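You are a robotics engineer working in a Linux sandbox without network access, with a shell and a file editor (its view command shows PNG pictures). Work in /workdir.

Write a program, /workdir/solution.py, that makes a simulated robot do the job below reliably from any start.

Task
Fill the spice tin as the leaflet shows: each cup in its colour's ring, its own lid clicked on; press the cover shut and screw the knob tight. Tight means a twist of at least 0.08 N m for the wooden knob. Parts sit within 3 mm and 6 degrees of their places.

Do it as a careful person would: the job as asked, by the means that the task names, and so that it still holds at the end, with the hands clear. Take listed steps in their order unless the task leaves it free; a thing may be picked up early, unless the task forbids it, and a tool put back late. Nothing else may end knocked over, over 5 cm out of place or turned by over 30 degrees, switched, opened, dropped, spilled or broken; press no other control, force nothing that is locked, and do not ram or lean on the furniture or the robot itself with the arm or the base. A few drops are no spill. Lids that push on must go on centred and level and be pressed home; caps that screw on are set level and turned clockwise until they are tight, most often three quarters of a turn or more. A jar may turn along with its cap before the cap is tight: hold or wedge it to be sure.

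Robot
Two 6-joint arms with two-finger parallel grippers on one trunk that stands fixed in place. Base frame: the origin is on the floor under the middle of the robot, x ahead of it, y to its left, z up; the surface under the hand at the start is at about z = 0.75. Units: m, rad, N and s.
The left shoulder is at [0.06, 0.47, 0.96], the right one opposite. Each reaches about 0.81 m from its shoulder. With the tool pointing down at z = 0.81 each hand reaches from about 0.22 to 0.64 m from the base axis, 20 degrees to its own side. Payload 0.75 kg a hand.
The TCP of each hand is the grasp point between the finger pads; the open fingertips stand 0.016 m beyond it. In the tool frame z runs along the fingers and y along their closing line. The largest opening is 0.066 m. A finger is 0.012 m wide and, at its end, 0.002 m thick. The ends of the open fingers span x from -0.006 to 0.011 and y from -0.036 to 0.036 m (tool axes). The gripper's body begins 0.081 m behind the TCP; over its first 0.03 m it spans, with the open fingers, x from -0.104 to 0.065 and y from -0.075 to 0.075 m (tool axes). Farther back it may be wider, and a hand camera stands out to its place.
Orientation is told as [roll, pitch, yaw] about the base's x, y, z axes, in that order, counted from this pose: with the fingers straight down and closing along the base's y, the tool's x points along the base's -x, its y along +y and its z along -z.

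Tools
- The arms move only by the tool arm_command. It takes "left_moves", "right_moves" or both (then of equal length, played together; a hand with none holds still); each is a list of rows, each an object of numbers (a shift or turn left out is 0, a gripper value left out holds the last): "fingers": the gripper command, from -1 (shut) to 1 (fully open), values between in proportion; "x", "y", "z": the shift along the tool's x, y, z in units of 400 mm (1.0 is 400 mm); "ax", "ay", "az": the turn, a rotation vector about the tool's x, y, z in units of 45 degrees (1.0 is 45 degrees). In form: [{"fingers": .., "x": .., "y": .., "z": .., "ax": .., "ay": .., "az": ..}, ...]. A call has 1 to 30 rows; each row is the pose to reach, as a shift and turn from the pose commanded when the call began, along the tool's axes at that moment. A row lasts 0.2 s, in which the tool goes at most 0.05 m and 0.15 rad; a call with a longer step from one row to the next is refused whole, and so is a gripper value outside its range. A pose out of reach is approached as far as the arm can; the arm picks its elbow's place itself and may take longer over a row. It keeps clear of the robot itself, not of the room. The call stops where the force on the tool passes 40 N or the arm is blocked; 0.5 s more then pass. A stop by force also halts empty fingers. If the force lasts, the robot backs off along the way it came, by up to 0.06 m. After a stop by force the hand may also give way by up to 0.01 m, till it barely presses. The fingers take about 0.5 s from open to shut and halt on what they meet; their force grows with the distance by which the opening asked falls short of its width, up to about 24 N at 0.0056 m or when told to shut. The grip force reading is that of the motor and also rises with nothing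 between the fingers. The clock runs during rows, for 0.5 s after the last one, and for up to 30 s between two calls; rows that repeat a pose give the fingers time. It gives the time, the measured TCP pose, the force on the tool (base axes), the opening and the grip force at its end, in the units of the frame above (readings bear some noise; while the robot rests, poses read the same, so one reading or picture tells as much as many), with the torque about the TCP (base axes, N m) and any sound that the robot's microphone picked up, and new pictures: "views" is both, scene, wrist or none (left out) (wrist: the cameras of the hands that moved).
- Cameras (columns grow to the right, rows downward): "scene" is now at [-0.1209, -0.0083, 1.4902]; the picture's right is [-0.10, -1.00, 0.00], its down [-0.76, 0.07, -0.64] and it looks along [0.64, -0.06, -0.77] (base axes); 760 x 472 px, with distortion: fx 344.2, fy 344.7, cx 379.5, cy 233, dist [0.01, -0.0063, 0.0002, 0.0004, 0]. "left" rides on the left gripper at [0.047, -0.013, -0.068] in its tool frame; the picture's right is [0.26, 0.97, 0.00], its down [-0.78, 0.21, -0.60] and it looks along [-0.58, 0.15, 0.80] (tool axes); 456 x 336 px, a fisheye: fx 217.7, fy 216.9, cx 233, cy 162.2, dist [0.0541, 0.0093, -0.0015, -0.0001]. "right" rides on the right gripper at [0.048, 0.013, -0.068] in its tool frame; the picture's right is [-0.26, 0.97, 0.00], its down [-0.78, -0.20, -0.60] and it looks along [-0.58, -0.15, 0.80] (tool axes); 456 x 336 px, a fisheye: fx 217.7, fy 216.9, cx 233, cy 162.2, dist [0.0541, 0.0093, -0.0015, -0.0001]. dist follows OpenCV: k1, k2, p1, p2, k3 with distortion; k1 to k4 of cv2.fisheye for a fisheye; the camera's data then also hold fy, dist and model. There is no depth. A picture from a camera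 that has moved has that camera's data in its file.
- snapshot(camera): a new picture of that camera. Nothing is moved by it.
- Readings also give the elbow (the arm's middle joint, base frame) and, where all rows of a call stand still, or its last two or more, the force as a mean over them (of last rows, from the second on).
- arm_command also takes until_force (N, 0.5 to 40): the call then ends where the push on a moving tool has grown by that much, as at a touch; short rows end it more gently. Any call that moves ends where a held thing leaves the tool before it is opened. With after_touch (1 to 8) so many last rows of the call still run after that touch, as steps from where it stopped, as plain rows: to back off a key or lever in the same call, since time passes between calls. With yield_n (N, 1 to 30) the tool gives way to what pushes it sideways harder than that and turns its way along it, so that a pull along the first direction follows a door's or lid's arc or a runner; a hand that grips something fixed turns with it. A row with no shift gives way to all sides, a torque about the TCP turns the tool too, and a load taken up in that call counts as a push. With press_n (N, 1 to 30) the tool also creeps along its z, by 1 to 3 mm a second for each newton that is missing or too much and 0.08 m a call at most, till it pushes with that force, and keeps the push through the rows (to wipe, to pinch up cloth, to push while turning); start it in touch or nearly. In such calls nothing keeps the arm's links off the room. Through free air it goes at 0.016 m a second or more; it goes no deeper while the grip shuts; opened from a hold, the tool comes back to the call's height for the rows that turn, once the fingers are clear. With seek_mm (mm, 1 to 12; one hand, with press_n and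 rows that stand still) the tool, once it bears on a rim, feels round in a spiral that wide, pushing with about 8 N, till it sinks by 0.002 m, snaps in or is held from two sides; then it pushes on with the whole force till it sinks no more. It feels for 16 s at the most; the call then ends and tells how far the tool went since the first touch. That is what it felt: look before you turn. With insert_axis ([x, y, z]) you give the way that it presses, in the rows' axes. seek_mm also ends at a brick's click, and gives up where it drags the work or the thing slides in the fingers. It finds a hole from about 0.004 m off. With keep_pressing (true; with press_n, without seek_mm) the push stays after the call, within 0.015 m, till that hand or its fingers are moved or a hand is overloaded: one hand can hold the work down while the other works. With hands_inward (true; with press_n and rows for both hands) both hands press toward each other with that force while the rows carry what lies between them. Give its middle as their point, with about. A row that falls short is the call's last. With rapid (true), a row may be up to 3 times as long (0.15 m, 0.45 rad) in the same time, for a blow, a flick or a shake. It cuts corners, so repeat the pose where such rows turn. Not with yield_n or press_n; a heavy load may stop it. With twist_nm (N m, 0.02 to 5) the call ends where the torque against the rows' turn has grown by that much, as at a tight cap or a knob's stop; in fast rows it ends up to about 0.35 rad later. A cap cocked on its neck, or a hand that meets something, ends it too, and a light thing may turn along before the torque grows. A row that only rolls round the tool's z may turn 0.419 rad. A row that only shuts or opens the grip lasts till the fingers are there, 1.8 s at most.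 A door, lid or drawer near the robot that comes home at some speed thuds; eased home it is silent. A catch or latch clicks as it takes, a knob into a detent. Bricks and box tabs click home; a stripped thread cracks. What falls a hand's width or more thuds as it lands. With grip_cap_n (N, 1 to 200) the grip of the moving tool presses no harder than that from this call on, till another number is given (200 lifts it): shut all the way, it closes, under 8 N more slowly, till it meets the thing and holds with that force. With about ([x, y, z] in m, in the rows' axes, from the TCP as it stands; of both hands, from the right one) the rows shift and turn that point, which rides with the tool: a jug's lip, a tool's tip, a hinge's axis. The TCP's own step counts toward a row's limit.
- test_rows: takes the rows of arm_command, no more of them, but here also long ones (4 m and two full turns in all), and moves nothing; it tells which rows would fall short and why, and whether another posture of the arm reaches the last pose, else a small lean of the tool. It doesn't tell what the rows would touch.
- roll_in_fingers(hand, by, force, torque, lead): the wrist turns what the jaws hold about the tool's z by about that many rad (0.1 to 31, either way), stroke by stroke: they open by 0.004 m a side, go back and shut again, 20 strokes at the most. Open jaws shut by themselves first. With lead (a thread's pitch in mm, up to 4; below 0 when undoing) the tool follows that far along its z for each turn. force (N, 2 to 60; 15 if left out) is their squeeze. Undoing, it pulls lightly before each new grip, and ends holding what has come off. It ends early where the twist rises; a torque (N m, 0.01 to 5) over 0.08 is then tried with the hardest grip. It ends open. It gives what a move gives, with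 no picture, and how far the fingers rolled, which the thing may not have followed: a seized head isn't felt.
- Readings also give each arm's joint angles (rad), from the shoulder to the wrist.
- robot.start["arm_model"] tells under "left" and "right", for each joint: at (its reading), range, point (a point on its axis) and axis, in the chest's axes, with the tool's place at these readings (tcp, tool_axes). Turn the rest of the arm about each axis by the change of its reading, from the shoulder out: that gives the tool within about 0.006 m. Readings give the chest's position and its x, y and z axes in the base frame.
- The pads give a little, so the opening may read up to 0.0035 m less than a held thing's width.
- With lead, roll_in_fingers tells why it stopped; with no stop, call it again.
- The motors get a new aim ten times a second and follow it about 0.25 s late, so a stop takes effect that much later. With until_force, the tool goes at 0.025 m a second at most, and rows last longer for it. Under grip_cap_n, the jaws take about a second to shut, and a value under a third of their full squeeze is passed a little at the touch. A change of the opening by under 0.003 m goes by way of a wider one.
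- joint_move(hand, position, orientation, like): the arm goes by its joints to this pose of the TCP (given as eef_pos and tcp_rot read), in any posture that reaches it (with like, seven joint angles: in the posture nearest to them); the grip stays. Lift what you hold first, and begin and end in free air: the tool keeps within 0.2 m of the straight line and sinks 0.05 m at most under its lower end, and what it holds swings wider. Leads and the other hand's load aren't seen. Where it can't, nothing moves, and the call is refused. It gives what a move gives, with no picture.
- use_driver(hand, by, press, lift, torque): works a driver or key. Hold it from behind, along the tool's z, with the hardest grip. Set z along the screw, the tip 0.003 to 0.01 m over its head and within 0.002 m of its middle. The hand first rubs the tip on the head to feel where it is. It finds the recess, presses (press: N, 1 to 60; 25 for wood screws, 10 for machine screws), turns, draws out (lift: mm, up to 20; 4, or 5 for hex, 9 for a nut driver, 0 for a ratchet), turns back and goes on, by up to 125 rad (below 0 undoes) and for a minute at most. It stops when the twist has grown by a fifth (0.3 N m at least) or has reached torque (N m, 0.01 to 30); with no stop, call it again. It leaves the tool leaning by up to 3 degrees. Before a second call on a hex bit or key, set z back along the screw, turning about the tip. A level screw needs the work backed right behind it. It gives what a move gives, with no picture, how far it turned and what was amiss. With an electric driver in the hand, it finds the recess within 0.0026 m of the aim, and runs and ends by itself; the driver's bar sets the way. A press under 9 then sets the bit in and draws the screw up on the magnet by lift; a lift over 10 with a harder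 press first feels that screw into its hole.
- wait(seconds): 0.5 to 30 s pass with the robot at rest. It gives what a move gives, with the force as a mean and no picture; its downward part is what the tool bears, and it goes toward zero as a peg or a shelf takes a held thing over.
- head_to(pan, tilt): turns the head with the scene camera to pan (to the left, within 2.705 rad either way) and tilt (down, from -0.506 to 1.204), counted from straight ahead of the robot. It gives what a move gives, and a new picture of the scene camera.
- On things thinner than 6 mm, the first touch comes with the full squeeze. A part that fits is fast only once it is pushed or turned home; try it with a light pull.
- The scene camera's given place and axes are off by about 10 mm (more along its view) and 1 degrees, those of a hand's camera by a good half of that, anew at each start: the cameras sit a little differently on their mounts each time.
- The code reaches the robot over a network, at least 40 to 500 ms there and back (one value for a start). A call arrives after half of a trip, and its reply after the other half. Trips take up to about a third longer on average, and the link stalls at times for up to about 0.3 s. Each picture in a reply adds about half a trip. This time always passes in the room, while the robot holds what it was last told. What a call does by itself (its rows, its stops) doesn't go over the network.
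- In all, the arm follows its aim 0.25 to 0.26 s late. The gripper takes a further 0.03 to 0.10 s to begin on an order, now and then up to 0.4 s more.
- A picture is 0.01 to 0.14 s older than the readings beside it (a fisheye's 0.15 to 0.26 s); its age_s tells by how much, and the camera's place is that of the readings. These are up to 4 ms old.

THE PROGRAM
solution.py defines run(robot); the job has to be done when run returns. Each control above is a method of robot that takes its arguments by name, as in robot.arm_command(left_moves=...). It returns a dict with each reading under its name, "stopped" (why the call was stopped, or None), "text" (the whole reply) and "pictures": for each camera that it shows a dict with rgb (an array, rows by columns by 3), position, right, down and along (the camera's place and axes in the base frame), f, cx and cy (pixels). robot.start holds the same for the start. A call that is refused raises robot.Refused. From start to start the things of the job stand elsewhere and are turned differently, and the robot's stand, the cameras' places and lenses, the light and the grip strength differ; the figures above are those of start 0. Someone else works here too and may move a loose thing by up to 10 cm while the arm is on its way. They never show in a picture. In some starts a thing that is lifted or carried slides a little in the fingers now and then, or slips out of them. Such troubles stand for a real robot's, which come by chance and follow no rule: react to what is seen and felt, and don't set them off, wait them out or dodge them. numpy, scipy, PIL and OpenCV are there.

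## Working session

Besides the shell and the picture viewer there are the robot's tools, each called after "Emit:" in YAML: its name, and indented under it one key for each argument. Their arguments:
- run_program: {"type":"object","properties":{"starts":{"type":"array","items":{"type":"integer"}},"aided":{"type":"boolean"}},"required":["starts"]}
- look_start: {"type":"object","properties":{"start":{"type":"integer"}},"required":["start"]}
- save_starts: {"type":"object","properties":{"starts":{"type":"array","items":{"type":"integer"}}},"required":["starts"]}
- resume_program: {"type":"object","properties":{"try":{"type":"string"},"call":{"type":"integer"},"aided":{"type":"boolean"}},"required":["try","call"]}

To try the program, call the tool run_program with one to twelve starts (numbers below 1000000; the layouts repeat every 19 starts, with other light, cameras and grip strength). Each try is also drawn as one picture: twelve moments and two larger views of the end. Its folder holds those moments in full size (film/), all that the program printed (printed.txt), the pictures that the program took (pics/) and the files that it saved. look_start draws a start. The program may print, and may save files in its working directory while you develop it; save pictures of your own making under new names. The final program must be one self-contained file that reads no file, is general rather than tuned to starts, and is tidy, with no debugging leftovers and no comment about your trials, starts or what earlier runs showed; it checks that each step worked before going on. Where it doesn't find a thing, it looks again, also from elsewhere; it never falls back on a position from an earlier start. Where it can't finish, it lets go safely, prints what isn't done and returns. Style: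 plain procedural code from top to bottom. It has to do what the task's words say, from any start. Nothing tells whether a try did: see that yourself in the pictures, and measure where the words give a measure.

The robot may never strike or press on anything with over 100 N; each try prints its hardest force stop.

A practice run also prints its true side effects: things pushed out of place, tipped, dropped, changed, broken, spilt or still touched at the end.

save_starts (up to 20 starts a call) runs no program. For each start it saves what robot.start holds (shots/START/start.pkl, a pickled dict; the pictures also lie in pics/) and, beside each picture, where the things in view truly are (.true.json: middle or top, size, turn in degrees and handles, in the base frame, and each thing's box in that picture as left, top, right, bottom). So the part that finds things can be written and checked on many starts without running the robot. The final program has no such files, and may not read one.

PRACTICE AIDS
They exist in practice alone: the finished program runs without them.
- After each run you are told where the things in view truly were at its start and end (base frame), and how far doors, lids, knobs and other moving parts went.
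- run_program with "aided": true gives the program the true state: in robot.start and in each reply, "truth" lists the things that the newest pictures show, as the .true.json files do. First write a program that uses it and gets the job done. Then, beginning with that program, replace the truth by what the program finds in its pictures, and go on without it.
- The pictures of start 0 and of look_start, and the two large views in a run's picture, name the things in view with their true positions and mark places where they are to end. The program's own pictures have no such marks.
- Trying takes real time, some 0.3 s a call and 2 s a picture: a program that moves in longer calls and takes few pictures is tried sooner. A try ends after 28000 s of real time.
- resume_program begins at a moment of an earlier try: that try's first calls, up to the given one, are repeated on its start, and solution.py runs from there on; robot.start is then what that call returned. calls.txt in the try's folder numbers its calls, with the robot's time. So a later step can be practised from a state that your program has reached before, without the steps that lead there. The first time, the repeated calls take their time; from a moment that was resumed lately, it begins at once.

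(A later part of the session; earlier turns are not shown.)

```bash
cd /workdir && ls src dev && wc -l src/*.py && cat src/00_head.py src/10_geom.py
```

```text
dev:
ba1.pkl
ba1.py
ba2.py
base.py
build.sh
cal0.pkl
cal0.py
cam.py
col.py
col2.py
core.py
e1.py
e10.py
e11.py
e12.py
e13.py
e14.py
e15.py
e2.py
e3.py
e4.py
e5.py
e6.py
e7.py
e8.py
e9.py
fing.py
fing2.py
fit.py
fr.py
fr2.py
fr3.py
fu.py
fu2.py
fu3.py
fu4.py
g1.py
geo.py
k1.py
kin.py
lag.py
lag2.py
lay.pkl
lay.py
lg.py
lib0.py
logger.py
m1.py
m2.py
m3.py
m4.py
os.py
pg.py
pg2.py
pl.py
sp1.py
sp2.py
sp3.py
src_v1
sv.py
t1.py
t2.py
t3.py
t4.py
t5.py
t6.py
v1.py
view.py
vp.py

src:
00_head.py
10_geom.py
20_vision.py
25_things.py
28_tin.py
30_motion.py
35_plan.py
36_grips.py
40_survey.py
50_handle.py
   65 src/00_head.py
  116 src/10_geom.py
  307 src/20_vision.py
  143 src/25_things.py
   74 src/28_tin.py
  113 src/30_motion.py
   76 src/35_plan.py
  131 src/36_grips.py
   85 src/40_survey.py
   90 src/50_handle.py
 1200 total
"""Fills the tea spice tin as its leaflet shows: pestle and spoon, cups, lids, cover, knob."""
import cv2
import numpy as np
from scipy.ndimage import gaussian_filter1d
from scipy.spatial.transform import Rotation

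# The robot (m, rad).
HANDS = ('left', 'right')
UP = np.array([0.0, 0.0, 1.0])
FINGERS_DOWN = np.diag([-1.0, 1.0, -1.0])
SHOULDER = {'left': np.array([0.06, 0.47, 0.96]), 'right': np.array([0.06, -0.47, 0.96])}
UPPER_ARM, FOREARM, HAND_LENGTH = np.array([0.05955, 0.0, 0.3]), 0.3, 0.2
REACH = 0.6
STIFFNESS = np.array([60, 240, 230, 60, 70, 18])
PLATFORM_EDGE, PLATFORM_TOP = 0.176, 0.833
OPEN = 0.066
FINGERTIP, PAD = np.array([0.003, 0.0, 0.0157]), np.array([0.0025, 0.0, 0.0117])
# A finger's cross-sections: z, x of its back and front, y of its inner and outer side beyond half the opening.
FINGER = np.array([[0.0157, -0.0012, 0.0078, 0.0, 0.0025], [-0.033, -0.0185, 0.0195, 0.004, 0.0235],
                   [-0.046, -0.023, 0.0245, 0.005, 0.029], [-0.052, -0.025, 0.032, 0.006, 0.031],
                   [-0.066, -0.029, 0.035, 0.006, 0.035]])
# The undersides of the rail, the camera and the housing opposite it: middle and half size.
HAND_BODY = (([0, 0, -0.068], (0.025, 0.075, 0)), ([0.053, 0, -0.063], (0, 0.025, 0)),
             ([0.066, 0, -0.074], (0, 0.025, 0)), ([-0.081, 0, -0.098], (0.025, 0.025, 0)))
# The straight edges by which a hand's camera sees a finger: start, end, outward direction, points.
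FINGER_EDGES = (([0.0065, 0.00019, 0.01575], [-0.0008, 0.00011, 0.0154], [0, 0, 1], 6),
                ([-0.00216, 0.00052, 0.0125], [-0.02252, 0.00602, -0.045], [-1, 0, 0], 20),
                ([0.00922, 0.00403, 0.013], [0.01714, 0.01945, -0.025], [0, 1, 0.3], 20))
EDGE_NOISE = 0.6

# The kit. Heights in the tin count from the top of its ring plate; a loose part's from its foot.
COLOURS = ('black', 'yellow', 'brown', 'red', 'green', 'blue', 'orange')
# How the parts look beside a mat of (200, 200, 200).
PAINT = {'red': (165, 45, 43), 'orange': (200, 119, 58), 'yellow': (198, 172, 60), 'brown': (120, 86, 65),
         'green': (73, 143, 88), 'blue': (58, 94, 163), 'black': (54, 54, 55), 'brass': (145, 110, 42),
         'wooden': (58, 45, 40), 'steel': (130, 130, 130)}
RING_BEARING = {'red': 90, 'yellow': 30, 'brown': -30, 'green': -90, 'orange': -150, 'blue': 150}
RING_PITCH, RING_RADIUS = 0.064, 0.0309
TIN_INNER, TIN_OUTER, RIM_Z, MAT_Z = 0.099, 0.102, 0.046, -0.021
PLATE_HEIGHT, TABLE_Z = 0.779, -0.031
PROFILE = {'cup': [(24, 0), (24, 41.5), (23.5, 42)], 'lid': [(27, 0), (27, 11.3), (26.3, 12)],
           'pestle': [(7, 0), (7, 18), (5.5, 45), (7, 50.5), (7, 54.5), (3.6, 58)], 'spoon': [(3.5, 0), (3.5, 30)],
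           'cover': [(105, 0), (105, 11.7), (13, 11.7), (13, 22), (11.5, 23.5), (2.5, 23.5), (2.5, 31.5)],
           'knob': [(9.5, 0), (9.5, 12), (14.6, 15), (14.8, 24), (11, 28)]}
CREASES = {'cup': [], 'lid': [1], 'pestle': [], 'spoon': [], 'cover': [1, 2, 3], 'knob': [3, 4]}
SIZE = {'cup': (0.024, 0.042), 'lid': (0.027, 0.012), 'pestle': (0.007, 0.058), 'spoon': (0.0095, 0.057),
        'cover': (0.105, 0.012), 'knob': (0.015, 0.028), 'sleeve': (0.012, 0.016)}
# Where a part is gripped: the height of the pads above its foot, and its width there.
GRIP = {'cup': (0.032, 0.048), 'lid': (0.007, 0.054), 'pestle': (0.051, 0.014), 'spoon': (0.049, 0.003),
        'cover': (0.018, 0.026), 'knob': (0.018, 0.0296)}
SEAT_Z = {'cup': -0.017, 'lid': 0.019, 'pestle': -0.017, 'spoon': -0.017, 'cover': 0.0375, 'knob': 0.063}
# How far over its seat a part can first touch what it goes in or on.
ENTRY = {'cup': 0.017, 'lid': 0.006, 'pestle': 0.017, 'spoon': 0.017, 'cover': 0.0085, 'knob': 0.006}
THREAD_PITCH, TIGHT = 0.001, 0.14
SMALL_HOLE = {'pestle': (-0.0425, 0.0736), 'spoon': (-0.0425, -0.0736)}
CUP_INNER = 0.0221
BOWL_MIDDLE, BOWL_SIZE = np.array([0, 0, 0.043]), np.array([0.0093, 0, 0.0135])
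SPOON, PESTLE, COVER, KNOB = ('brass', 'spoon'), ('brass', 'pestle'), ('steel', 'cover'), ('wooden', 'knob')
PARTS = [SPOON, PESTLE] + [(colour, kind) for kind in ('cup', 'lid') for colour in COLOURS] + [COVER, KNOB]

state = {}


class Setback(Exception):
    """A step did not work, and may be tried again."""


# ---------------------------------------------------------------- poses and the arm's kinematics

def turn(vector):
    return cv2.Rodrigues(np.asarray(vector, float))[0]


def about(axis, angle):
    c, s = np.cos(angle), np.sin(angle)
    return np.array({'y': [[c, 0, s], [0, 1, 0], [-s, 0, c]], 'z': [[c, -s, 0], [s, c, 0], [0, 0, 1]]}[axis])


def pose(place=(0, 0, 0), axes=np.eye(3)):
    result = np.eye(4)
    result[:3, :3], result[:3, 3] = axes, place
    return result


def nudge(start, change):
    """The pose shifted by change[:3] and turned about its own origin by change[3:], in base axes."""
    return pose(start[:3, 3] + change[:3], turn(change[3:]) @ start[:3, :3])


def change_between(start, end):
    return np.r_[end[:3, 3] - start[:3, 3], Rotation.from_matrix(end[:3, :3] @ start[:3, :3].T).as_rotvec()]


def raised(start, height):
    return pose(start[:3, 3] + height * UP, start[:3, :3])


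def carried(frame, points):
    return points @ frame[:3, :3].T + frame[:3, 3]


def unit(vectors):
    return vectors / (np.linalg.norm(vectors, axis=-1, keepdims=True) + 1e-12)


def tilt_of(frame):
    return np.arccos(min(1, frame[2, 2]))


def tool_axes(yaw, lean=0.0):
    """Fingers down, the camera looking toward yaw, the fingertips swung that way by lean."""
    return about('z', yaw) @ about('y', -lean) @ FINGERS_DOWN


def forward(hand, q):
    upper = about('z', q[0]) @ about('y', q[1])
    lower = upper @ about('y', q[2])
    axes = lower @ about('z', q[3]) @ about('y', q[4]) @ about('z', q[5])
    return pose(SHOULDER[hand] + upper @ UPPER_ARM + FOREARM * lower[:, 2] + HAND_LENGTH * axes[:, 2], axes)


def inverse(hand, tool):
    wrist = tool[:3, 3] - HAND_LENGTH * tool[:3, 2] - SHOULDER[hand]
    upper, kink = np.linalg.norm(UPPER_ARM), np.arctan2(UPPER_ARM[0], UPPER_ARM[2])
    bend = np.arccos(np.clip((wrist @ wrist - upper ** 2 - FOREARM ** 2) / (2 * upper * FOREARM), -1, 1))
    waist = np.arctan2(wrist[1], wrist[0])
    shoulder = (np.arctan2(np.hypot(*wrist[:2]), wrist[2]) - kink
                - np.arctan2(FOREARM * np.sin(bend), upper + FOREARM * np.cos(bend)))
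    rest = (about('z', waist) @ about('y', shoulder + bend + kink)).T @ tool[:3, :3]
    return np.array([waist, shoulder, bend + kink, np.arctan2(rest[1, 2], rest[0, 2]),
                     np.arccos(np.clip(rest[2, 2], -1, 1)), np.arctan2(rest[2, 1], -rest[2, 0])])


def slopes(function, at, step=1e-5):
    """How the pose function(at) changes with each of its numbers."""
    start = function(at)
    return np.column_stack([change_between(start, function(at + step * e)) / step for e in np.eye(len(at))])


# ---------------------------------------------------------------- calibration
# state['calib'] holds, for each arm, six joint offsets and six errors of the camera's mount, then the tin's x, y, z, yaw.

def offsets(hand, calib=None):
    first = 12 * HANDS.index(hand)
    return (state['calib'] if calib is None else calib)[first:first + 12]


def read_joints(hand):
    reading = state['reading']
    axes = Rotation.from_euler('xyz', reading[hand + '_tcp_rot']).as_matrix() @ FINGERS_DOWN
    return inverse(hand, pose(reading[hand + '_eef_pos'], axes))


def tool_pose(hand):
    return forward(hand, read_joints(hand) + offsets(hand)[:6])


def mount_pose(hand, calib=None):
    return nudge(state['mount'][hand], offsets(hand, calib)[6:])


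def camera_pose(hand, q, calib=None):
    return forward(hand, q + offsets(hand, calib)[:6]) @ mount_pose(hand, calib)


def tin_pose(calib=None):
    x, y, z, yaw = (state['calib'] if calib is None else calib)[24:]
    return pose([x, y, z], about('z', yaw))


def mat_pose():
    """The frame of the mat and the leaflet: where the tin stood at first."""
    return tin_pose() @ state['mat']


def learn(slope, prior, change, posterior):
    """Kalman step: a fit with this prior spread has moved a pose that depends on the calibration by slope."""
    gain = state['spread'] @ slope.T @ np.linalg.inv(prior)
    state['calib'] = state['calib'] + gain @ change
    spread = state['spread'] + gain @ (posterior - prior) @ gain.T
    state['spread'] = (spread + spread.T) / 2
```

```bash
cd /workdir && cat src/20_vision.py
```

```text
# ---------------------------------------------------------------- cameras

def make_view(picture, frame, hand=None, q=None, gap=None):
    return dict(image=picture['rgb'].astype(np.float32), frame=frame, hand=hand, q=q, gap=gap, dist=picture['dist'],
                focal=np.array([picture['f'], picture['fy']]), middle=np.array([picture['cx'], picture['cy']]),
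                fisheye=picture['model'] == 'fisheye')


def given_frame(picture):
    axes = np.column_stack([picture['right'], picture['down'], picture['along']])
    return pose(picture['position'], Rotation.from_matrix(axes).as_matrix())


def project(view, points):
    local, k = (points - view['frame'][:3, 3]) @ view['frame'][:3, :3], view['dist']
    if view['fisheye']:
        across = np.hypot(local[..., 0], local[..., 1]) + 1e-12
        angle = np.minimum(np.arctan2(across, local[..., 2]), 1.5)
        a2 = angle ** 2
        flat = local[..., :2] * (angle * (1 + a2 * (k[0] + a2 * (k[1] + a2 * (k[2] + a2 * k[3])))) / across)[..., None]
    else:
        x, y = np.moveaxis(local[..., :2] / np.maximum(local[..., 2:], 1e-3), -1, 0)
        r2 = np.minimum(x * x + y * y, 3)
        grow = 1 + r2 * (k[0] + r2 * (k[1] + r2 * k[4]))
        flat = np.stack([x * grow + 2 * k[2] * x * y + k[3] * (r2 + 2 * x * x),
                         y * grow + 2 * k[3] * x * y + k[2] * (r2 + 2 * y * y)], -1)
    return flat * view['focal'] + view['middle']


def sample(image, pixels):
    flat = pixels.reshape(-1, 2).astype(np.float32)
    padded = np.concatenate([flat, np.zeros((2000 - len(flat) % 2000, 2), np.float32)]).reshape(-1, 2000, 2)
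    values = cv2.remap(image, padded, None, cv2.INTER_LINEAR).reshape((-1,) + image.shape[2:])
    return values[:len(flat)].reshape(pixels.shape[:-1] + image.shape[2:])


def finger_slices(gap, count):
    """The corners of each finger's cross-sections, in the tool frame: finger, slice, corner, xyz."""
    z = np.linspace(FINGER[0, 0], FINGER[-1, 0], count)
    back, front, inner, outer = (np.interp(-z, -FINGER[:, 0], FINGER[:, i]) for i in range(1, 5))
    one = np.stack([np.stack([x, gap / 2 + y, z], -1)
                    for x, y in ((back, inner), (front, inner), (front, outer), (back, outer))], 1)
    return np.stack([one, one * [1, -1, 1]])


def clear_pixels(view):
    """1 where the picture shows the room, 0 at its border and behind the hand's own fingers."""
    if 'clear' not in view:
        height, width = view['image'].shape[:2]
        clear = np.zeros((height, width), np.uint8)
        if view['fisheye']:
            cv2.circle(clear, (width // 2, height // 2), width // 2 + 8, 1, -1)
            own = dict(view, frame=mount_pose(view['hand']))
            for finger in project(own, finger_slices(view['gap'], 24)).round().astype(np.int32):
                for near, far in zip(finger, finger[1:]):
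                    cv2.fillConvexPoly(clear, cv2.convexHull(np.vstack([near, far])), 0)
        else:
            clear[:] = 1
        view['clear'] = cv2.erode(clear, np.ones((7, 7)), borderValue=0).astype(np.float32)
    return view['clear']


# ---------------------------------------------------------------- outlines of things
# An outline has a row for each point: place, direction of the edge, direction away from the thing, the thing's tint.

def tint_of(colour):
    """The way in RGB in which a thing of this colour differs from its surroundings."""
    if colour in ('black', 'wooden'):
        return -unit(np.ones(3))
    return unit(PAINT[colour] - np.mean(PAINT[colour])) if colour else np.zeros(3)


def spokes(count):
    angles = (np.arange(count) + 0.5) * 2 * np.pi / count
    return np.stack([np.cos(angles), np.sin(angles), 0 * angles], -1)


def outline_rows(points, along, outward, colour=None):
    return np.hstack(np.broadcast_arrays(points, along, outward, tint_of(colour)))


def circle(radius, z, colour=None, centre=(0, 0, 0), count=None):
    out = spokes(count or int(np.clip(radius * 2400, 20, 150)))
    return outline_rows(centre + radius * out + z * UP, np.cross(UP, out), out, colour)


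def flanks(bottom, top, eye, colour=None, count=8):
    """The two lines that bound a cone between the circles bottom and top, each given as (radius, z)."""
    (r0, z0), (r1, z1) = bottom, top
    cosine = (r0 + (r1 - r0) * (eye[2] - z0) / (z1 - z0)) / (np.hypot(*eye[:2]) + 1e-9)
    rows = [np.zeros((0, 12))]
    for side in (-1, 1) if abs(cosine) < 0.95 else ():
        out = about('z', np.arctan2(eye[1], eye[0]) + side * np.arccos(cosine))[:, 0]
        start, along = r0 * out + z0 * UP, (r1 - r0) * out + (z1 - z0) * UP
        rows.append(outline_rows(start + (np.arange(count)[:, None] + 0.5) / count * along, unit(along), out, colour))
    return np.vstack(rows)


def lathe(profile, eye, colour=None, creases=()):
    """The outline of a turned body with this profile of (radius, z) from its foot up, and the creases named."""
    profile = np.array(profile)
    faces = unit(np.diff(np.vstack([profile[:1] * [0, 1], profile, profile[-1:] * [0, 1]]), axis=0)[:, ::-1] * [1, -1])
    parts = [flanks(a, b, eye, colour, int(np.clip(600 * (b[1] - a[1]), 2, 10)))
             for a, b in zip(profile, profile[1:]) if b[1] > a[1]]
    for i, (radius, z) in enumerate(profile):
        rows = circle(radius, z, colour)
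        normals = [rows[:, 6:9] * face[0] + UP * face[1] for face in faces[i:i + 2]]
        lower, upper = (((eye - rows[:, :3]) * normal).sum(1) > 0 for normal in normals)
        rows[:, 6:9] = sum(normals)
        rows[lower & upper, 9:] = 0
        parts.append(rows[(lower != upper) | lower & (i in creases)])
    rows = np.vstack(parts)
    rays = rows[:, None, :3] + np.geomspace(0.0005, 0.04, 20)[:, None] * unit(eye - rows[:, :3])[:, None]
    body = np.interp(rays[..., 2], profile[:, 1], profile[:, 0], 0, 0)
    return rows[(np.hypot(rays[..., 0], rays[..., 1]) > body - 0.0002).all(1)]


def blocked(points, eye, frame, radius, z0, z1):
    """Which points does a cylinder hide from the eye?"""
    back = np.linalg.inv(frame)
    points, eye = carried(back, points), carried(back, eye)
    ray = eye - points
    ends = (np.array([[z0], [z1]]) - points[:, 2]) / (ray[:, 2] + 1e-12)
    first, last = np.maximum(ends.min(0), 0), np.minimum(ends.max(0), 1)
    nearest = np.clip(-(points * ray)[:, :2].sum(1) / ((ray[:, :2] ** 2).sum(1) + 1e-12), first, last)
    return (first < last) & (np.linalg.norm(points[:, :2] + nearest[:, None] * ray[:, :2], axis=1) < radius)


def behind_tin_wall(points, eye, tin):
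    back = np.linalg.inv(tin)
    points, eye = carried(back, points), carried(back, eye)
    at_rim = points + (eye - points) * ((RIM_Z - points[:, 2]) / (eye[2] - points[:, 2]))[:, None]
    inside = np.hypot(*points[:, :2].T) < TIN_INNER + 0.001
    covered = (np.hypot(*at_rim[:, :2].T) > TIN_INNER - 0.001) | (points[:, 2] < -0.002)
    return (points[:, 2] < RIM_Z - 0.002) & np.where(inside, covered, blocked(points, eye, np.eye(4), TIN_OUTER, -1, RIM_Z))


def visible_outline(view, shape, frame, hidden):
    eye = view['frame'][:3, 3]
    rows = shape(carried(np.linalg.inv(frame), eye))
    points = carried(frame, rows[:, :3])
    return rows[(sample(clear_pixels(view), project(view, points)) > 0.99) & ~hidden(points, eye)]


def moved_outline(shape, frame, eye):
    """The outline of a thing that has this pose."""
    rows = shape(carried(np.linalg.inv(frame), eye))
    return np.hstack([carried(frame, rows[:, :3]), rows[:, 3:6] @ frame[:3, :3].T, rows[:, 6:9] @ frame[:3, :3].T, rows[:, 9:]])


def drawn(view, rows, frame):
    """The outline's pixels, and there its outward normals in the picture."""
    points = carried(frame, rows[:, :3])
    pixels = project(view, points)
    along, outward = (project(view, points + 1e-4 * rows[:, i:i + 3] @ frame[:3, :3].T) - pixels for i in (3, 6))
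    normals = unit(along[:, ::-1] * [1, -1])
    return pixels, normals * np.where((normals * outward).sum(1) < 0, -1, 1)[:, None]


# ---------------------------------------------------------------- fitting outlines to a picture

def edge_worth(gradient, tints):
    """From 0 to 1: how much a colour gradient across the outline looks like the thing's edge."""
    size = np.linalg.norm(gradient, axis=-1)
    agreement = -(gradient * tints).sum(-1) / (size + 1)
    return size / (size + 10) * np.where(tints.any(-1), np.clip(0.6 + 2 * agreement, 0.15, 1), 0.8)


def find_edges(view, pixels, normals, tints, reach):
    """For each outline point, how far along its normal the likeliest edge lies, and that edge's worth."""
    steps = np.arange(-reach - 2.5, reach + 2.6, 0.5)
    line = pixels[:, None] + steps[None, :, None] * normals[:, None]
    sideways = (normals[:, ::-1] * [1, -1])[:, None]
    profile = sum(sample(view['image'], line + k * sideways) for k in (-1, 0, 1)) / 3
    gradient = 2 * gaussian_filter1d(profile, 1.2, axis=1, order=1)
    size = np.linalg.norm(gradient, axis=-1)
    before, after = np.roll(size, 1, 1), np.roll(size, -1, 1)
    worth = edge_worth(gradient, tints[:, None]) * (size >= before) * (size > after) * (np.abs(steps) <= reach)
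    best = np.arange(len(pixels)), (worth ** 2 * np.exp(-(steps / reach) ** 2)).argmax(1)
    fraction = 0.5 * (before[best] - after[best]) / np.minimum(before[best] - 2 * size[best] + after[best], -1e-6)
    return steps[best[1]] + 0.5 * np.clip(fraction, -1, 1), worth[best]


def fit_outline(view, shape, expected, prior, hidden, start=None, reaches=(4, 3, 2, 1.5)):
    """The pose near the expected one in which the outline lies on the picture's edges.

    Returns it with its covariance, the share of the outline that lies on an edge, and the number of such points."""
    weight = np.linalg.inv(prior)
    change = np.zeros(6) if start is None else change_between(expected, start)
    for reach in reaches:
        frame = nudge(expected, change)
        rows = visible_outline(view, shape, frame, hidden)
        if len(rows) < 6:
            return expected, prior, 0.0, 0
        pixels, normals = drawn(view, rows, frame)
        distance, worth = find_edges(view, pixels, normals, rows[:, 9:], reach)
        slope = np.column_stack([((project(view, carried(nudge(frame, 1e-5 * e), rows[:, :3])) - pixels)
                                  * normals).sum(1) / 1e-5 for e in np.eye(6)])
        step = np.zeros(6)
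        for softness in np.linspace(0.6, 0.25, 6) * reach:
            trust = worth ** 2 / (1 + ((distance - slope @ step) / softness) ** 2) ** 2 / EDGE_NOISE ** 2
            information = slope.T @ (slope * trust[:, None]) + weight
            step = np.linalg.solve(information, slope.T @ (trust * distance) - weight @ change)
        change = change + step
    on_edge = (np.abs(distance - slope @ step) < 0.8) & (worth > 0.2)
    return nudge(expected, change), np.linalg.inv(information), on_edge.mean(), int(on_edge.sum())


def outline_scores(view, rows, frame, shifts, blur, like=None):
    """For each shift, how well the outline lies on edges and, given a likeness picture, round its own colour."""
    if blur not in view:
        smooth = cv2.GaussianBlur(view['image'], (0, 0), blur) * (0.5 + blur) / 8
        view[blur] = cv2.Sobel(smooth, -1, 1, 0), cv2.Sobel(smooth, -1, 0, 1)
    rows = rows[::1 + len(rows) // 90]
    normals = drawn(view, rows, frame)[1]
    pixels = project(view, carried(frame, rows[:, :3]) + shifts[:, None])
    gradient = sample(view[blur][0], pixels) * normals[:, :1] + sample(view[blur][1], pixels) * normals[:, 1:]
    clear = sample(clear_pixels(view), pixels)
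    worth = edge_worth(gradient, rows[:, 9:])
    if like is not None:
        inside, outside = (sample(like, pixels + side * (1 + blur) * normals) for side in (-1, 1))
        worth *= np.where(rows[:, 9:].any(1), np.sqrt(inside) * (1 - 0.6 * outside), np.sqrt(inside.mean(1))[:, None])
    return (worth * clear).sum(1) / (0.8 * clear.sum(1) + 0.2 * len(rows))


def search_outline(view, shape, frames, shifts, hidden, blur, like=None):
    """Of these poses, each tried with all these shifts, the one whose outline fits best."""
    best = (-np.inf, frames[0])
    for frame in frames:
        rows = visible_outline(view, shape, frame, hidden)
        if len(rows) >= 6:
            score = outline_scores(view, rows, frame, shifts, blur, like)
            if score.max() > best[0]:
                best = (score.max(), pose(frame[:3, 3] + shifts[score.argmax()], frame[:3, :3]))
    return best[1]


def grid(*reaches, step):
    """Shifts along x, y and z, each out to its reach either way."""
    ticks = [np.arange(-round(reach / step), round(reach / step) + 1) * step for reach in reaches]
    return np.stack(np.meshgrid(*ticks, indexing='ij'), -1).reshape(-1, 3)


def nothing_hidden(points, eye):
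    return np.zeros(len(points), bool)


def finger_outline(gap):
    rows = []
    for side in (np.array([1, 1, 1]), np.array([1, -1, 1])):
        for start, end, outward, count in FINGER_EDGES:
            points = np.linspace(start, end, count) + [0, gap / 2, 0]
            rows.append(outline_rows(points * side, unit(np.subtract(end, start) * side), outward * side, 'black'))
    return np.vstack(rows)


def calibrate_on_fingers(view, search):
    """Learn where the camera sits on its hand from where it sees the open fingers."""
    hand, rows = view['hand'], finger_outline(view['gap'])
    own = dict(view, frame=mount_pose(hand), clear=np.ones(view['image'].shape[:2], np.float32))
    slope = slopes(lambda calib: own['frame'] @ np.linalg.inv(mount_pose(hand, calib)), state['calib'])
    prior = slope @ state['spread'] @ slope.T + np.diag([0.0002] * 3 + [0.003] * 3) ** 2
    start = None
    if search:
        shifts = grid(0.0105, 0.0105, 0.015, step=0.0015)
        start = search_outline(own, lambda eye: rows, [np.eye(4)], shifts, nothing_hidden, 1.2)
    seen, posterior, share, _ = fit_outline(own, lambda eye: rows, np.eye(4), prior, nothing_hidden, start)
    if share > 0.55:
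        learn(slope, prior, change_between(np.eye(4), seen), posterior)
        view['frame'] = camera_pose(hand, view['q'])
        view.pop('clear', None)
    return share > 0.55


def ring_centre(colour):
    return np.zeros(3) if colour == 'black' else RING_PITCH * about('z', np.radians(RING_BEARING[colour]))[:, 0]


def rings_outline(eye):
    return np.vstack([circle(RING_RADIUS, 0, colour, ring_centre(colour), 60) for colour in COLOURS])


def search_rings(view, tin, reach, yaws):
    """The tin's pose within reach of this one in which its rings lie best on bands of their colours."""
    step, margin = 0.002, 0.1
    ticks = np.arange(-round((reach + margin) / step), round((reach + margin) / step) + 1) * step
    plane = np.stack(np.meshgrid(ticks, ticks, [0], indexing='ij'), -1)[:, :, 0]
    top = sample(view['image'], project(view, plane + tin[:3, 3]))
    chroma = top - top.mean(-1, keepdims=True)
    strength = np.linalg.norm(chroma, axis=-1)
    likeness = {colour: (np.clip(chroma @ tint_of(colour) / (strength + 1), 0, 1) ** 12
                         * np.minimum(strength / 45, 1)).astype(np.float32) for colour in RING_BEARING}
    border, best = round(reach / step), (-np.inf, tin)
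    patch = plane[border:len(plane) - border, border:len(plane) - border]
    for yaw in yaws:
        score = 0
        for colour, like in likeness.items():
            radius = np.linalg.norm(patch - about('z', yaw) @ ring_centre(colour), axis=-1)
            band, hole = np.exp(-((radius - 0.0285) / 0.003) ** 2), radius < 0.022
            kernel = (band / band.sum() - hole / hole.sum()).astype(np.float32)
            score = score + np.sqrt(np.maximum(cv2.matchTemplate(like, kernel, cv2.TM_CCORR), 0))
        if score.max() > best[0]:
            shift = (np.array(np.unravel_index(score.argmax(), score.shape)) - border) * step
            best = (score.max(), pose(tin[:3, 3] + [*shift, 0], about('z', yaw)))
    return best[1]
```

```bash
cd /workdir && cat src/25_things.py src/28_tin.py src/30_motion.py
```

```text
# ---------------------------------------------------------------- finding things

def shape_of(part, in_hand=False):
    """The part's outline as a function of the eye's place in its frame."""
    colour, kind = part
    tint = None if in_hand and colour != 'brass' else colour

    def outline(eye):
        rows = lathe(np.array(PROFILE[kind]) / 1000, eye, tint, CREASES[kind])
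        if kind == 'cup':
            mouth = circle(CUP_INNER, SIZE[kind][1])
            rows = np.vstack([rows, mouth[mouth[:, 6:9] @ unit(eye - SIZE[kind][1] * UP) > -0.15]])
        if kind == 'spoon':
            out, along = spokes(36)[:, [0, 2, 1]], np.cross(UP, spokes(36))[:, [0, 2, 1]]
            bowl = outline_rows(BOWL_MIDDLE + out * BOWL_SIZE, unit(along * BOWL_SIZE), out, colour)
            rows = np.vstack([rows[rows[:, 2] < 0.028], bowl[bowl[:, 2] > 0.032]])
        return rows[rows[:, 2] > 0.02] if colour == 'brass' and not in_hand else rows
    return outline


def likeness(view, part):
    """From 0 to 1, how much each pixel has the part's colour."""
    colour, kind = part
    if colour == 'steel':
        return np.ones(view['image'].shape[:2], np.float32)
    seen, paint = np.log((view['image'] + 8) / view['white']), np.log(np.add(PAINT[colour], 8) / 200)
    chroma, wanted = seen[..., ::2] - seen[..., 1:2], paint[::2] - paint[1]
    strength = np.linalg.norm(wanted)
    along, across = chroma @ unit(wanted) - 0.9 * strength, chroma @ (unit(wanted)[::-1] * [1, -1])
    shade = seen.max(-1) - paint.max() + (0.45 if kind == 'cup' else 0)
    return np.exp(-0.5 * ((along / (0.08 + 0.3 * strength)) ** 2 + (across / (0.08 + 0.07 * strength)) ** 2
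                          + (shade / 0.4) ** 2)).astype(np.float32)


def paint_out(view, points):
    hull = cv2.convexHull(project(view, points).round().astype(np.int32))
    cv2.fillConvexPoly(clear_pixels(view), hull, 0)


def corners_of(frame, radius, z0, z1):
    return carried(frame, np.vstack([radius * spokes(24) + z * UP for z in (z0, z1)]))


def upright(part, place):
    """The part standing at this place as the kit is laid out: the spoon's bowl broad across the tin's y."""
    return pose(place, tin_pose()[:3, :3] @ about('z', -np.pi / 2 if part[1] == 'spoon' else 0))


def ground(local):
    """The height of what a thing stands on at these points of the mat's frame: the mat, or the table round it."""
    beyond = np.maximum(np.abs(local[..., 0] + 0.0075) - 0.1675, np.abs(local[..., 1]) - 0.42)
    return np.interp(beyond, [-0.005, 0.02], [MAT_Z, TABLE_Z])


def table_places():
    """A grid of places on the table, and which of them neither the leaflet nor the platform takes."""
    local = np.stack(np.meshgrid(np.arange(-0.3, 0.34, 0.004), np.arange(-0.66, 0.62, 0.004), [0], indexing='ij'), -1)[:, :, 0]
    local[..., 2] = ground(local)
    places = carried(mat_pose(), local)
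    return places, (leaflet_distance(local) > -0.005) & (places[..., 0] > PLATFORM_EDGE - 0.02)


def leaflet_distance(local):
    """From points in the mat's frame to the leaflet that leans back behind the mat."""
    x, y, z = np.moveaxis(local, -1, 0)
    return np.max([0.94 * (0.165 - x) + 0.34 * (z - TABLE_Z), np.abs(y - 0.15) - 0.22, z - 0.26], axis=0)


def apart_from(places, part, others):
    """Which places leave this part clear of the tin and of the others, given as {part: pose}."""
    free = np.linalg.norm((places - tin_pose()[:3, 3])[..., :2], axis=-1) > TIN_OUTER + SIZE[part[1]][0] - 0.008
    for other, frame in others.items():
        if other != part:
            free &= (np.linalg.norm((places - frame[:3, 3])[..., :2], axis=-1)
                     > SIZE[part[1]][0] + SIZE[other[1]][0] - 0.012)
    return free


def place_scores(view, part, places):
    """How well the picture shows the part standing at each of these places."""
    like, scores, (radius, height) = likeness(view, part), np.zeros(len(places)), SIZE[part[1]]
    body = np.vstack([0.6 * radius * spokes(5) + z * height * UP for z in (0.5, 0.8)])
    pixels = project(view, places[:, None] + body)
    likely = np.flatnonzero((sample(like, pixels) * sample(clear_pixels(view), pixels)).mean(1) > 0.12)
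    cells = np.unique((places[likely] / (0.2 * np.linalg.norm(view['frame'][:3, 3] - tin_pose()[:3, 3]))).round(),
                      axis=0, return_inverse=True)[1].ravel()
    for cell in np.unique(cells):
        chosen = likely[cells == cell]
        frame = upright(part, places[chosen].mean(0))
        rows = shape_of(part)(carried(np.linalg.inv(frame), view['frame'][:3, 3]))
        scores[chosen] = outline_scores(view, rows, frame, places[chosen] - frame[:3, 3],
                                        1.0 if view['fisheye'] else 0.6, like)
    return scores


def without(view, things):
    """The picture with the tin, the robot's platform and these things left out."""
    view = dict(view, clear=clear_pixels(view).copy())
    paint_out(view, corners_of(tin_pose(), TIN_OUTER + 0.002, MAT_Z, RIM_Z))
    for y in np.arange(-0.8, 0.8, 0.05):
        paint_out(view, grid(0.03, 0.03, 0, step=0.03) + [PLATFORM_EDGE - 0.025, y, PLATFORM_TOP])
    for (_, kind), frame in things.items():
        paint_out(view, corners_of(frame, SIZE[kind][0], 0, SIZE[kind][1]))
    return view


def joint_scores(views, part, places, wanted):
    """How well the pictures together show the part standing at each wanted place of the grid."""
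    total, weights = np.zeros(wanted.shape), np.full(wanted.shape, 1.0)
    body = np.vstack([0.7 * SIZE[part[1]][0] * spokes(4) + 0.8 * SIZE[part[1]][1] * UP])
    for view in views:
        distance = np.linalg.norm(places - view['frame'][:3, 3], axis=-1)
        chosen = wanted & (distance < (0.45 if view['fisheye'] else 2))
        if chosen.any():
            weight, scores = np.zeros(wanted.shape), np.zeros(wanted.shape)
            weight[chosen] = sample(clear_pixels(view), project(view, places[chosen][:, None] + body)).mean(1) ** 3
            scores[weight > 0.1] = place_scores(view, part, places[weight > 0.1])
            weight *= (0.25 / np.maximum(distance, 0.15)) ** 2 if view['fisheye'] else 0.7
            total += weight * cv2.GaussianBlur(cv2.dilate(scores, np.ones((3, 3))), (0, 0), 0.6)
            weights += weight
    return total / (weights - 0.7)


def spot_things(views, parts, known, near=None):
    """Where the pictures show these parts beside the known things; the plainest is taken first."""
    places, free = table_places()
    if near is not None:
        free &= np.linalg.norm(places - near, axis=-1) < 0.14
    masked = [without(view, known) for view in views]
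    first = {part: joint_scores(masked, part, places, free & apart_from(places, part, known)) for part in parts}
    found = {}
    while first:
        part = max(first, key=lambda part: (first[part] * apart_from(places, part, found)).max())
        rough = first.pop(part) * apart_from(places, part, found)
        scores = joint_scores(masked, part, places, rough > max(0.05, 0.4 * rough.max()))
        state.setdefault('scores', {})[part] = scores
        if scores.max() > 0.15:
            found[part] = upright(part, places[np.unravel_index(scores.argmax(), scores.shape)])
            for view in masked:
                paint_out(view, corners_of(found[part], SIZE[part[1]][0], 0, SIZE[part[1]][1]))
    return found


def where(part):
    return tin_pose() @ state['placed'][part] if part in state['placed'] else state['loose'].get(part)


def known_things(but=None):
    return {thing: where(thing) for thing in (*state['loose'], *state['placed']) if thing != but}


def hidden_behind(things, points, eye):
    result = np.zeros(len(points), bool)
    for (_, kind), frame in things.items():
        result |= blocked(points, eye, frame, SIZE[kind][0] + 0.001, 0, SIZE[kind][1] + 0.001)
    return result


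def hidden_by(things):
    """The test for points that the tin's wall, the robot's platform or one of these things hides."""
    def hidden(points, eye):
        at_platform = points + (eye - points) * ((PLATFORM_TOP - points[:, 2]) / (eye[2] - points[:, 2]))[:, None]
        return (behind_tin_wall(points, eye, tin_pose()) | (at_platform[:, 0] < PLATFORM_EDGE + 0.003)
                | hidden_behind(things, points, eye))
    return hidden


def mat_colour(view):
    points = carried(tin_pose(), np.vstack([radius * spokes(60) + MAT_Z * UP for radius in (0.13, 0.15)]))
    pixels = project(view, points[~behind_tin_wall(points, view['frame'][:3, 3], tin_pose())])
    return np.percentile(sample(view['image'], pixels)[sample(clear_pixels(view), pixels) > 0.99], 70, axis=0)


def tin_outline(eye):
    """The outline of the tin with what has been put in or on it."""
    placed = state['placed']
    if COVER in placed:
        return moved_outline(shape_of(COVER), placed[COVER], eye)
    outlines = {part: moved_outline(shape_of(part), frame, eye)[::2] for part, frame in placed.items() if part[0] in COLOURS}
    outlines['rings'] = rings_outline(eye)
    outlines['rim'] = np.vstack([circle(radius, RIM_Z, count=70) for radius in (TIN_INNER, TIN_OUTER)])
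    return np.vstack([rows[~hidden_behind({part: at for part, at in placed.items() if part != own}, rows[:, :3], eye)]
                      for own, rows in outlines.items()])


def tin_may_have_slid(distance):
    state['spread'][24:, 24:] += np.diag([distance, distance, 0, 5 * distance]) ** 2


def calibrate_on_tin(view, in_front=None, start=None):
    """Learn from the tin in a hand's picture, and set the picture's camera as that tells."""
    hand, tin, hidden = view['hand'], tin_pose(), hidden_by({**state['loose'], **(in_front or {})})
    slope = slopes(lambda calib: view['frame'] @ np.linalg.inv(camera_pose(hand, view['q'], calib)) @ tin_pose(calib),
                   state['calib'])
    prior = slope @ state['spread'] @ slope.T + np.diag([0.0006] * 3 + [0.002] * 3) ** 2
    seen, posterior, share, count = fit_outline(view, tin_outline, tin, prior, hidden, start)
    state['fit'] = (share, count, change_between(tin, seen))
    if share < 0.5 or count < 25:
        return False
    learn(slope, prior, change_between(tin, seen), posterior)
    view['frame'] = tin_pose() @ np.linalg.inv(seen) @ view['frame']
    return True


def tie_view(view, in_front=None):
    """Calibrate on the tin; if it is in plain view and does not fit where it was, search for it round there."""
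    if calibrate_on_tin(view, in_front):
        return True
    tin, hidden = tin_pose(), hidden_by({**state['loose'], **(in_front or {})})
    start = search_outline(view, tin_outline, [tin], grid(0.02, 0.02, 0, step=0.001), hidden, 1.2)
    share, count = fit_outline(view, tin_outline, start, np.diag([0.002] * 3 + [0.01] * 3) ** 2, hidden)[2:]
    if share < 0.62 or count < 45:
        return False
    tin_may_have_slid(np.linalg.norm((start - tin)[:3, 3]))
    return calibrate_on_tin(view, in_front, start)


# ---------------------------------------------------------------- moving the arms

def wrist_of(hand, tool):
    return tool[..., :3, 3] - HAND_LENGTH * tool[..., :3, 2] - SHOULDER[hand]


def band_and_sag(q):
    """Each joint's dead band, and how far the arm's weight pulls it from its motor's aim."""
    reach = (about('y', q[1]) @ UPPER_ARM)[0] + FOREARM * np.sin(q[1] + q[2]) - 0.45
    lean = (about('y', q[1] + q[2]) @ about('z', q[3]) @ about('y', q[4]))[0, 2]
    return (np.array([4.2, 11.7 + 22 * reach, 6.7, 1.9, 1.2, 5.3]) / 1000,
            np.array([0, 16 + 55 * reach + 5 * lean, 7.5, 0, 1.2 + 8 * lean, 0]) / 1000)


def row_between(start, end):
    step = change_between(np.eye(4), np.linalg.inv(start) @ end) / ([0.4] * 3 + [np.pi / 4] * 3)
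    return dict(zip(('x', 'y', 'z', 'ax', 'ay', 'az'), step.tolist()))


def command(hand, rows, **options):
    state['reading'] = state['robot'].arm_command(**{hand + '_moves': rows}, **options)
    state['snapped'] |= 'snap' in str(state['reading'].get('heard'))
    return state['reading']


def give(hand, q):
    """How far each motor's aim must lead its joint for the fingers to push straight down with one newton."""
    return -slopes(lambda q: forward(hand, q) @ pose(PAD), q)[2] / STIFFNESS


def follow(hand, path, gap=None, push=0.0, **options):
    """Take the tool through these poses, pushing down at the end with so many newtons.

    Each motor's aim leads its joint by the dead band, in the way that it goes."""
    first = q = read_joints(hand)
    slack = state['slack'][hand]
    aim = q - band_and_sag(q)[1] + slack
    aims, turn_per_row = [forward(hand, aim)], 0.43 if options.get('rapid') else 0.143
    for tool, force in zip(path, np.linspace(0, push, len(path) + 1)[1:]):
        goal = inverse(hand, tool) - offsets(hand)[:6]
        band, sag = band_and_sag(goal)
        lead = force * give(hand, goal) if force else 0
        slack = np.clip(slack + 25 * (goal - q) + lead, -0.85 * band, 0.85 * band)
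        q, aim = goal, goal - sag + slack + lead
        last, step = aims[-1], change_between(aims[-1], forward(hand, aim))
        count = int(max(np.linalg.norm(step[:3]) / 0.047, np.linalg.norm(step[3:]) / turn_per_row)) + 1
        aims += [nudge(last, step * (i + 1) / count) for i in range(count)]
    aims.append(aims[-1])
    for i in range(0, len(aims) - 1, 30):
        rows = [row_between(aims[i], end) for end in aims[i + 1:i + 31]]
        if gap is not None:
            rows[0]['fingers'] = 2 * gap / OPEN - 1
        if command(hand, rows, **options)['stopped']:
            state['slack'][hand] = np.zeros(6)
            return False
    q = read_joints(hand)
    band, sag = band_and_sag(q)
    left = aim + sag - q
    dragged = (np.abs(slack) > 0.84 * band) & ((q - first) * np.sign(slack) > 0.0008) & (len(aims) < 7)
    state['slack'][hand] = left if push else np.where(dragged, np.sign(slack) * band, np.clip(left, -band, band))
    return True


def line(start, end, step=0.02):
    change = change_between(start, end)
    count = int(max(np.linalg.norm(change[:3]) / step, np.linalg.norm(change[3:]) / 0.12)) + 1
    return [nudge(start, change * (i + 1) / count) for i in range(count)]


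def glide(hand, goal, step=0.02, **options):
    return follow(hand, line(tool_pose(hand), goal, step), **options)


def settle(hand, goal, point=FINGERTIP, within=0.0005):
    """Correct until this point of the tool is where it lies in the goal pose."""
    for _ in range(4):
        miss = carried(tool_pose(hand), point) - carried(goal, point)
        if np.linalg.norm(miss * [1, 1, 0.5]) < within or not glide(hand, goal):
            break


def work_fingers(hand, gap, **options):
    command(hand, [{'fingers': 2 * gap / OPEN - 1}, {}], **options)
    return state['reading'][hand + '_finger_gap']


def levelled(frame):
    axis = np.cross(frame[:3, 2], UP)
    return nudge(frame, np.r_[0, 0, 0, unit(axis) * tilt_of(frame)])


def arch(hand, start, goal, held=None, bulge=0.03, draw_in=0.0):
    """A way between two poses: the wrist goes over a flat arch and turns within its range, a held thing stays level."""
    q0, q1, w0, w1 = inverse(hand, start), inverse(hand, goal), wrist_of(hand, start), wrist_of(hand, goal)
    count = int(max((np.linalg.norm(w1 - w0) + 2 * draw_in) / 0.025, np.abs(q1 - q0).max() / 0.09)) + 3
    path = []
    for t in np.arange(1, count) / count:
        t = (t + t * t * (3 - 2 * t)) / 2
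        wrist = w0 + t * (w1 - w0) + bulge * np.sin(np.pi * t) * UP
        radius = min(np.hypot(*wrist[:2]) - draw_in * np.sin(np.pi * t), np.sqrt(REACH ** 2 - wrist[2] ** 2))
        wrist[:2] = radius * unit(wrist[:2])
        q = np.r_[inverse(hand, pose(SHOULDER[hand] + wrist + HAND_LENGTH * UP))[:3], (q0 + t * (q1 - q0))[3:]]
        axes = forward(hand, q)[:3, :3]
        if held is not None:
            axes = levelled(pose(axes=axes) @ held)[:3, :3] @ held[:3, :3].T
        path.append(pose(SHOULDER[hand] + wrist + HAND_LENGTH * axes[:, 2], axes))
    return path + [goal]


def park_pose(hand):
    return pose(SHOULDER[hand] + [0.26, 0, 0.04], FINGERS_DOWN)
```

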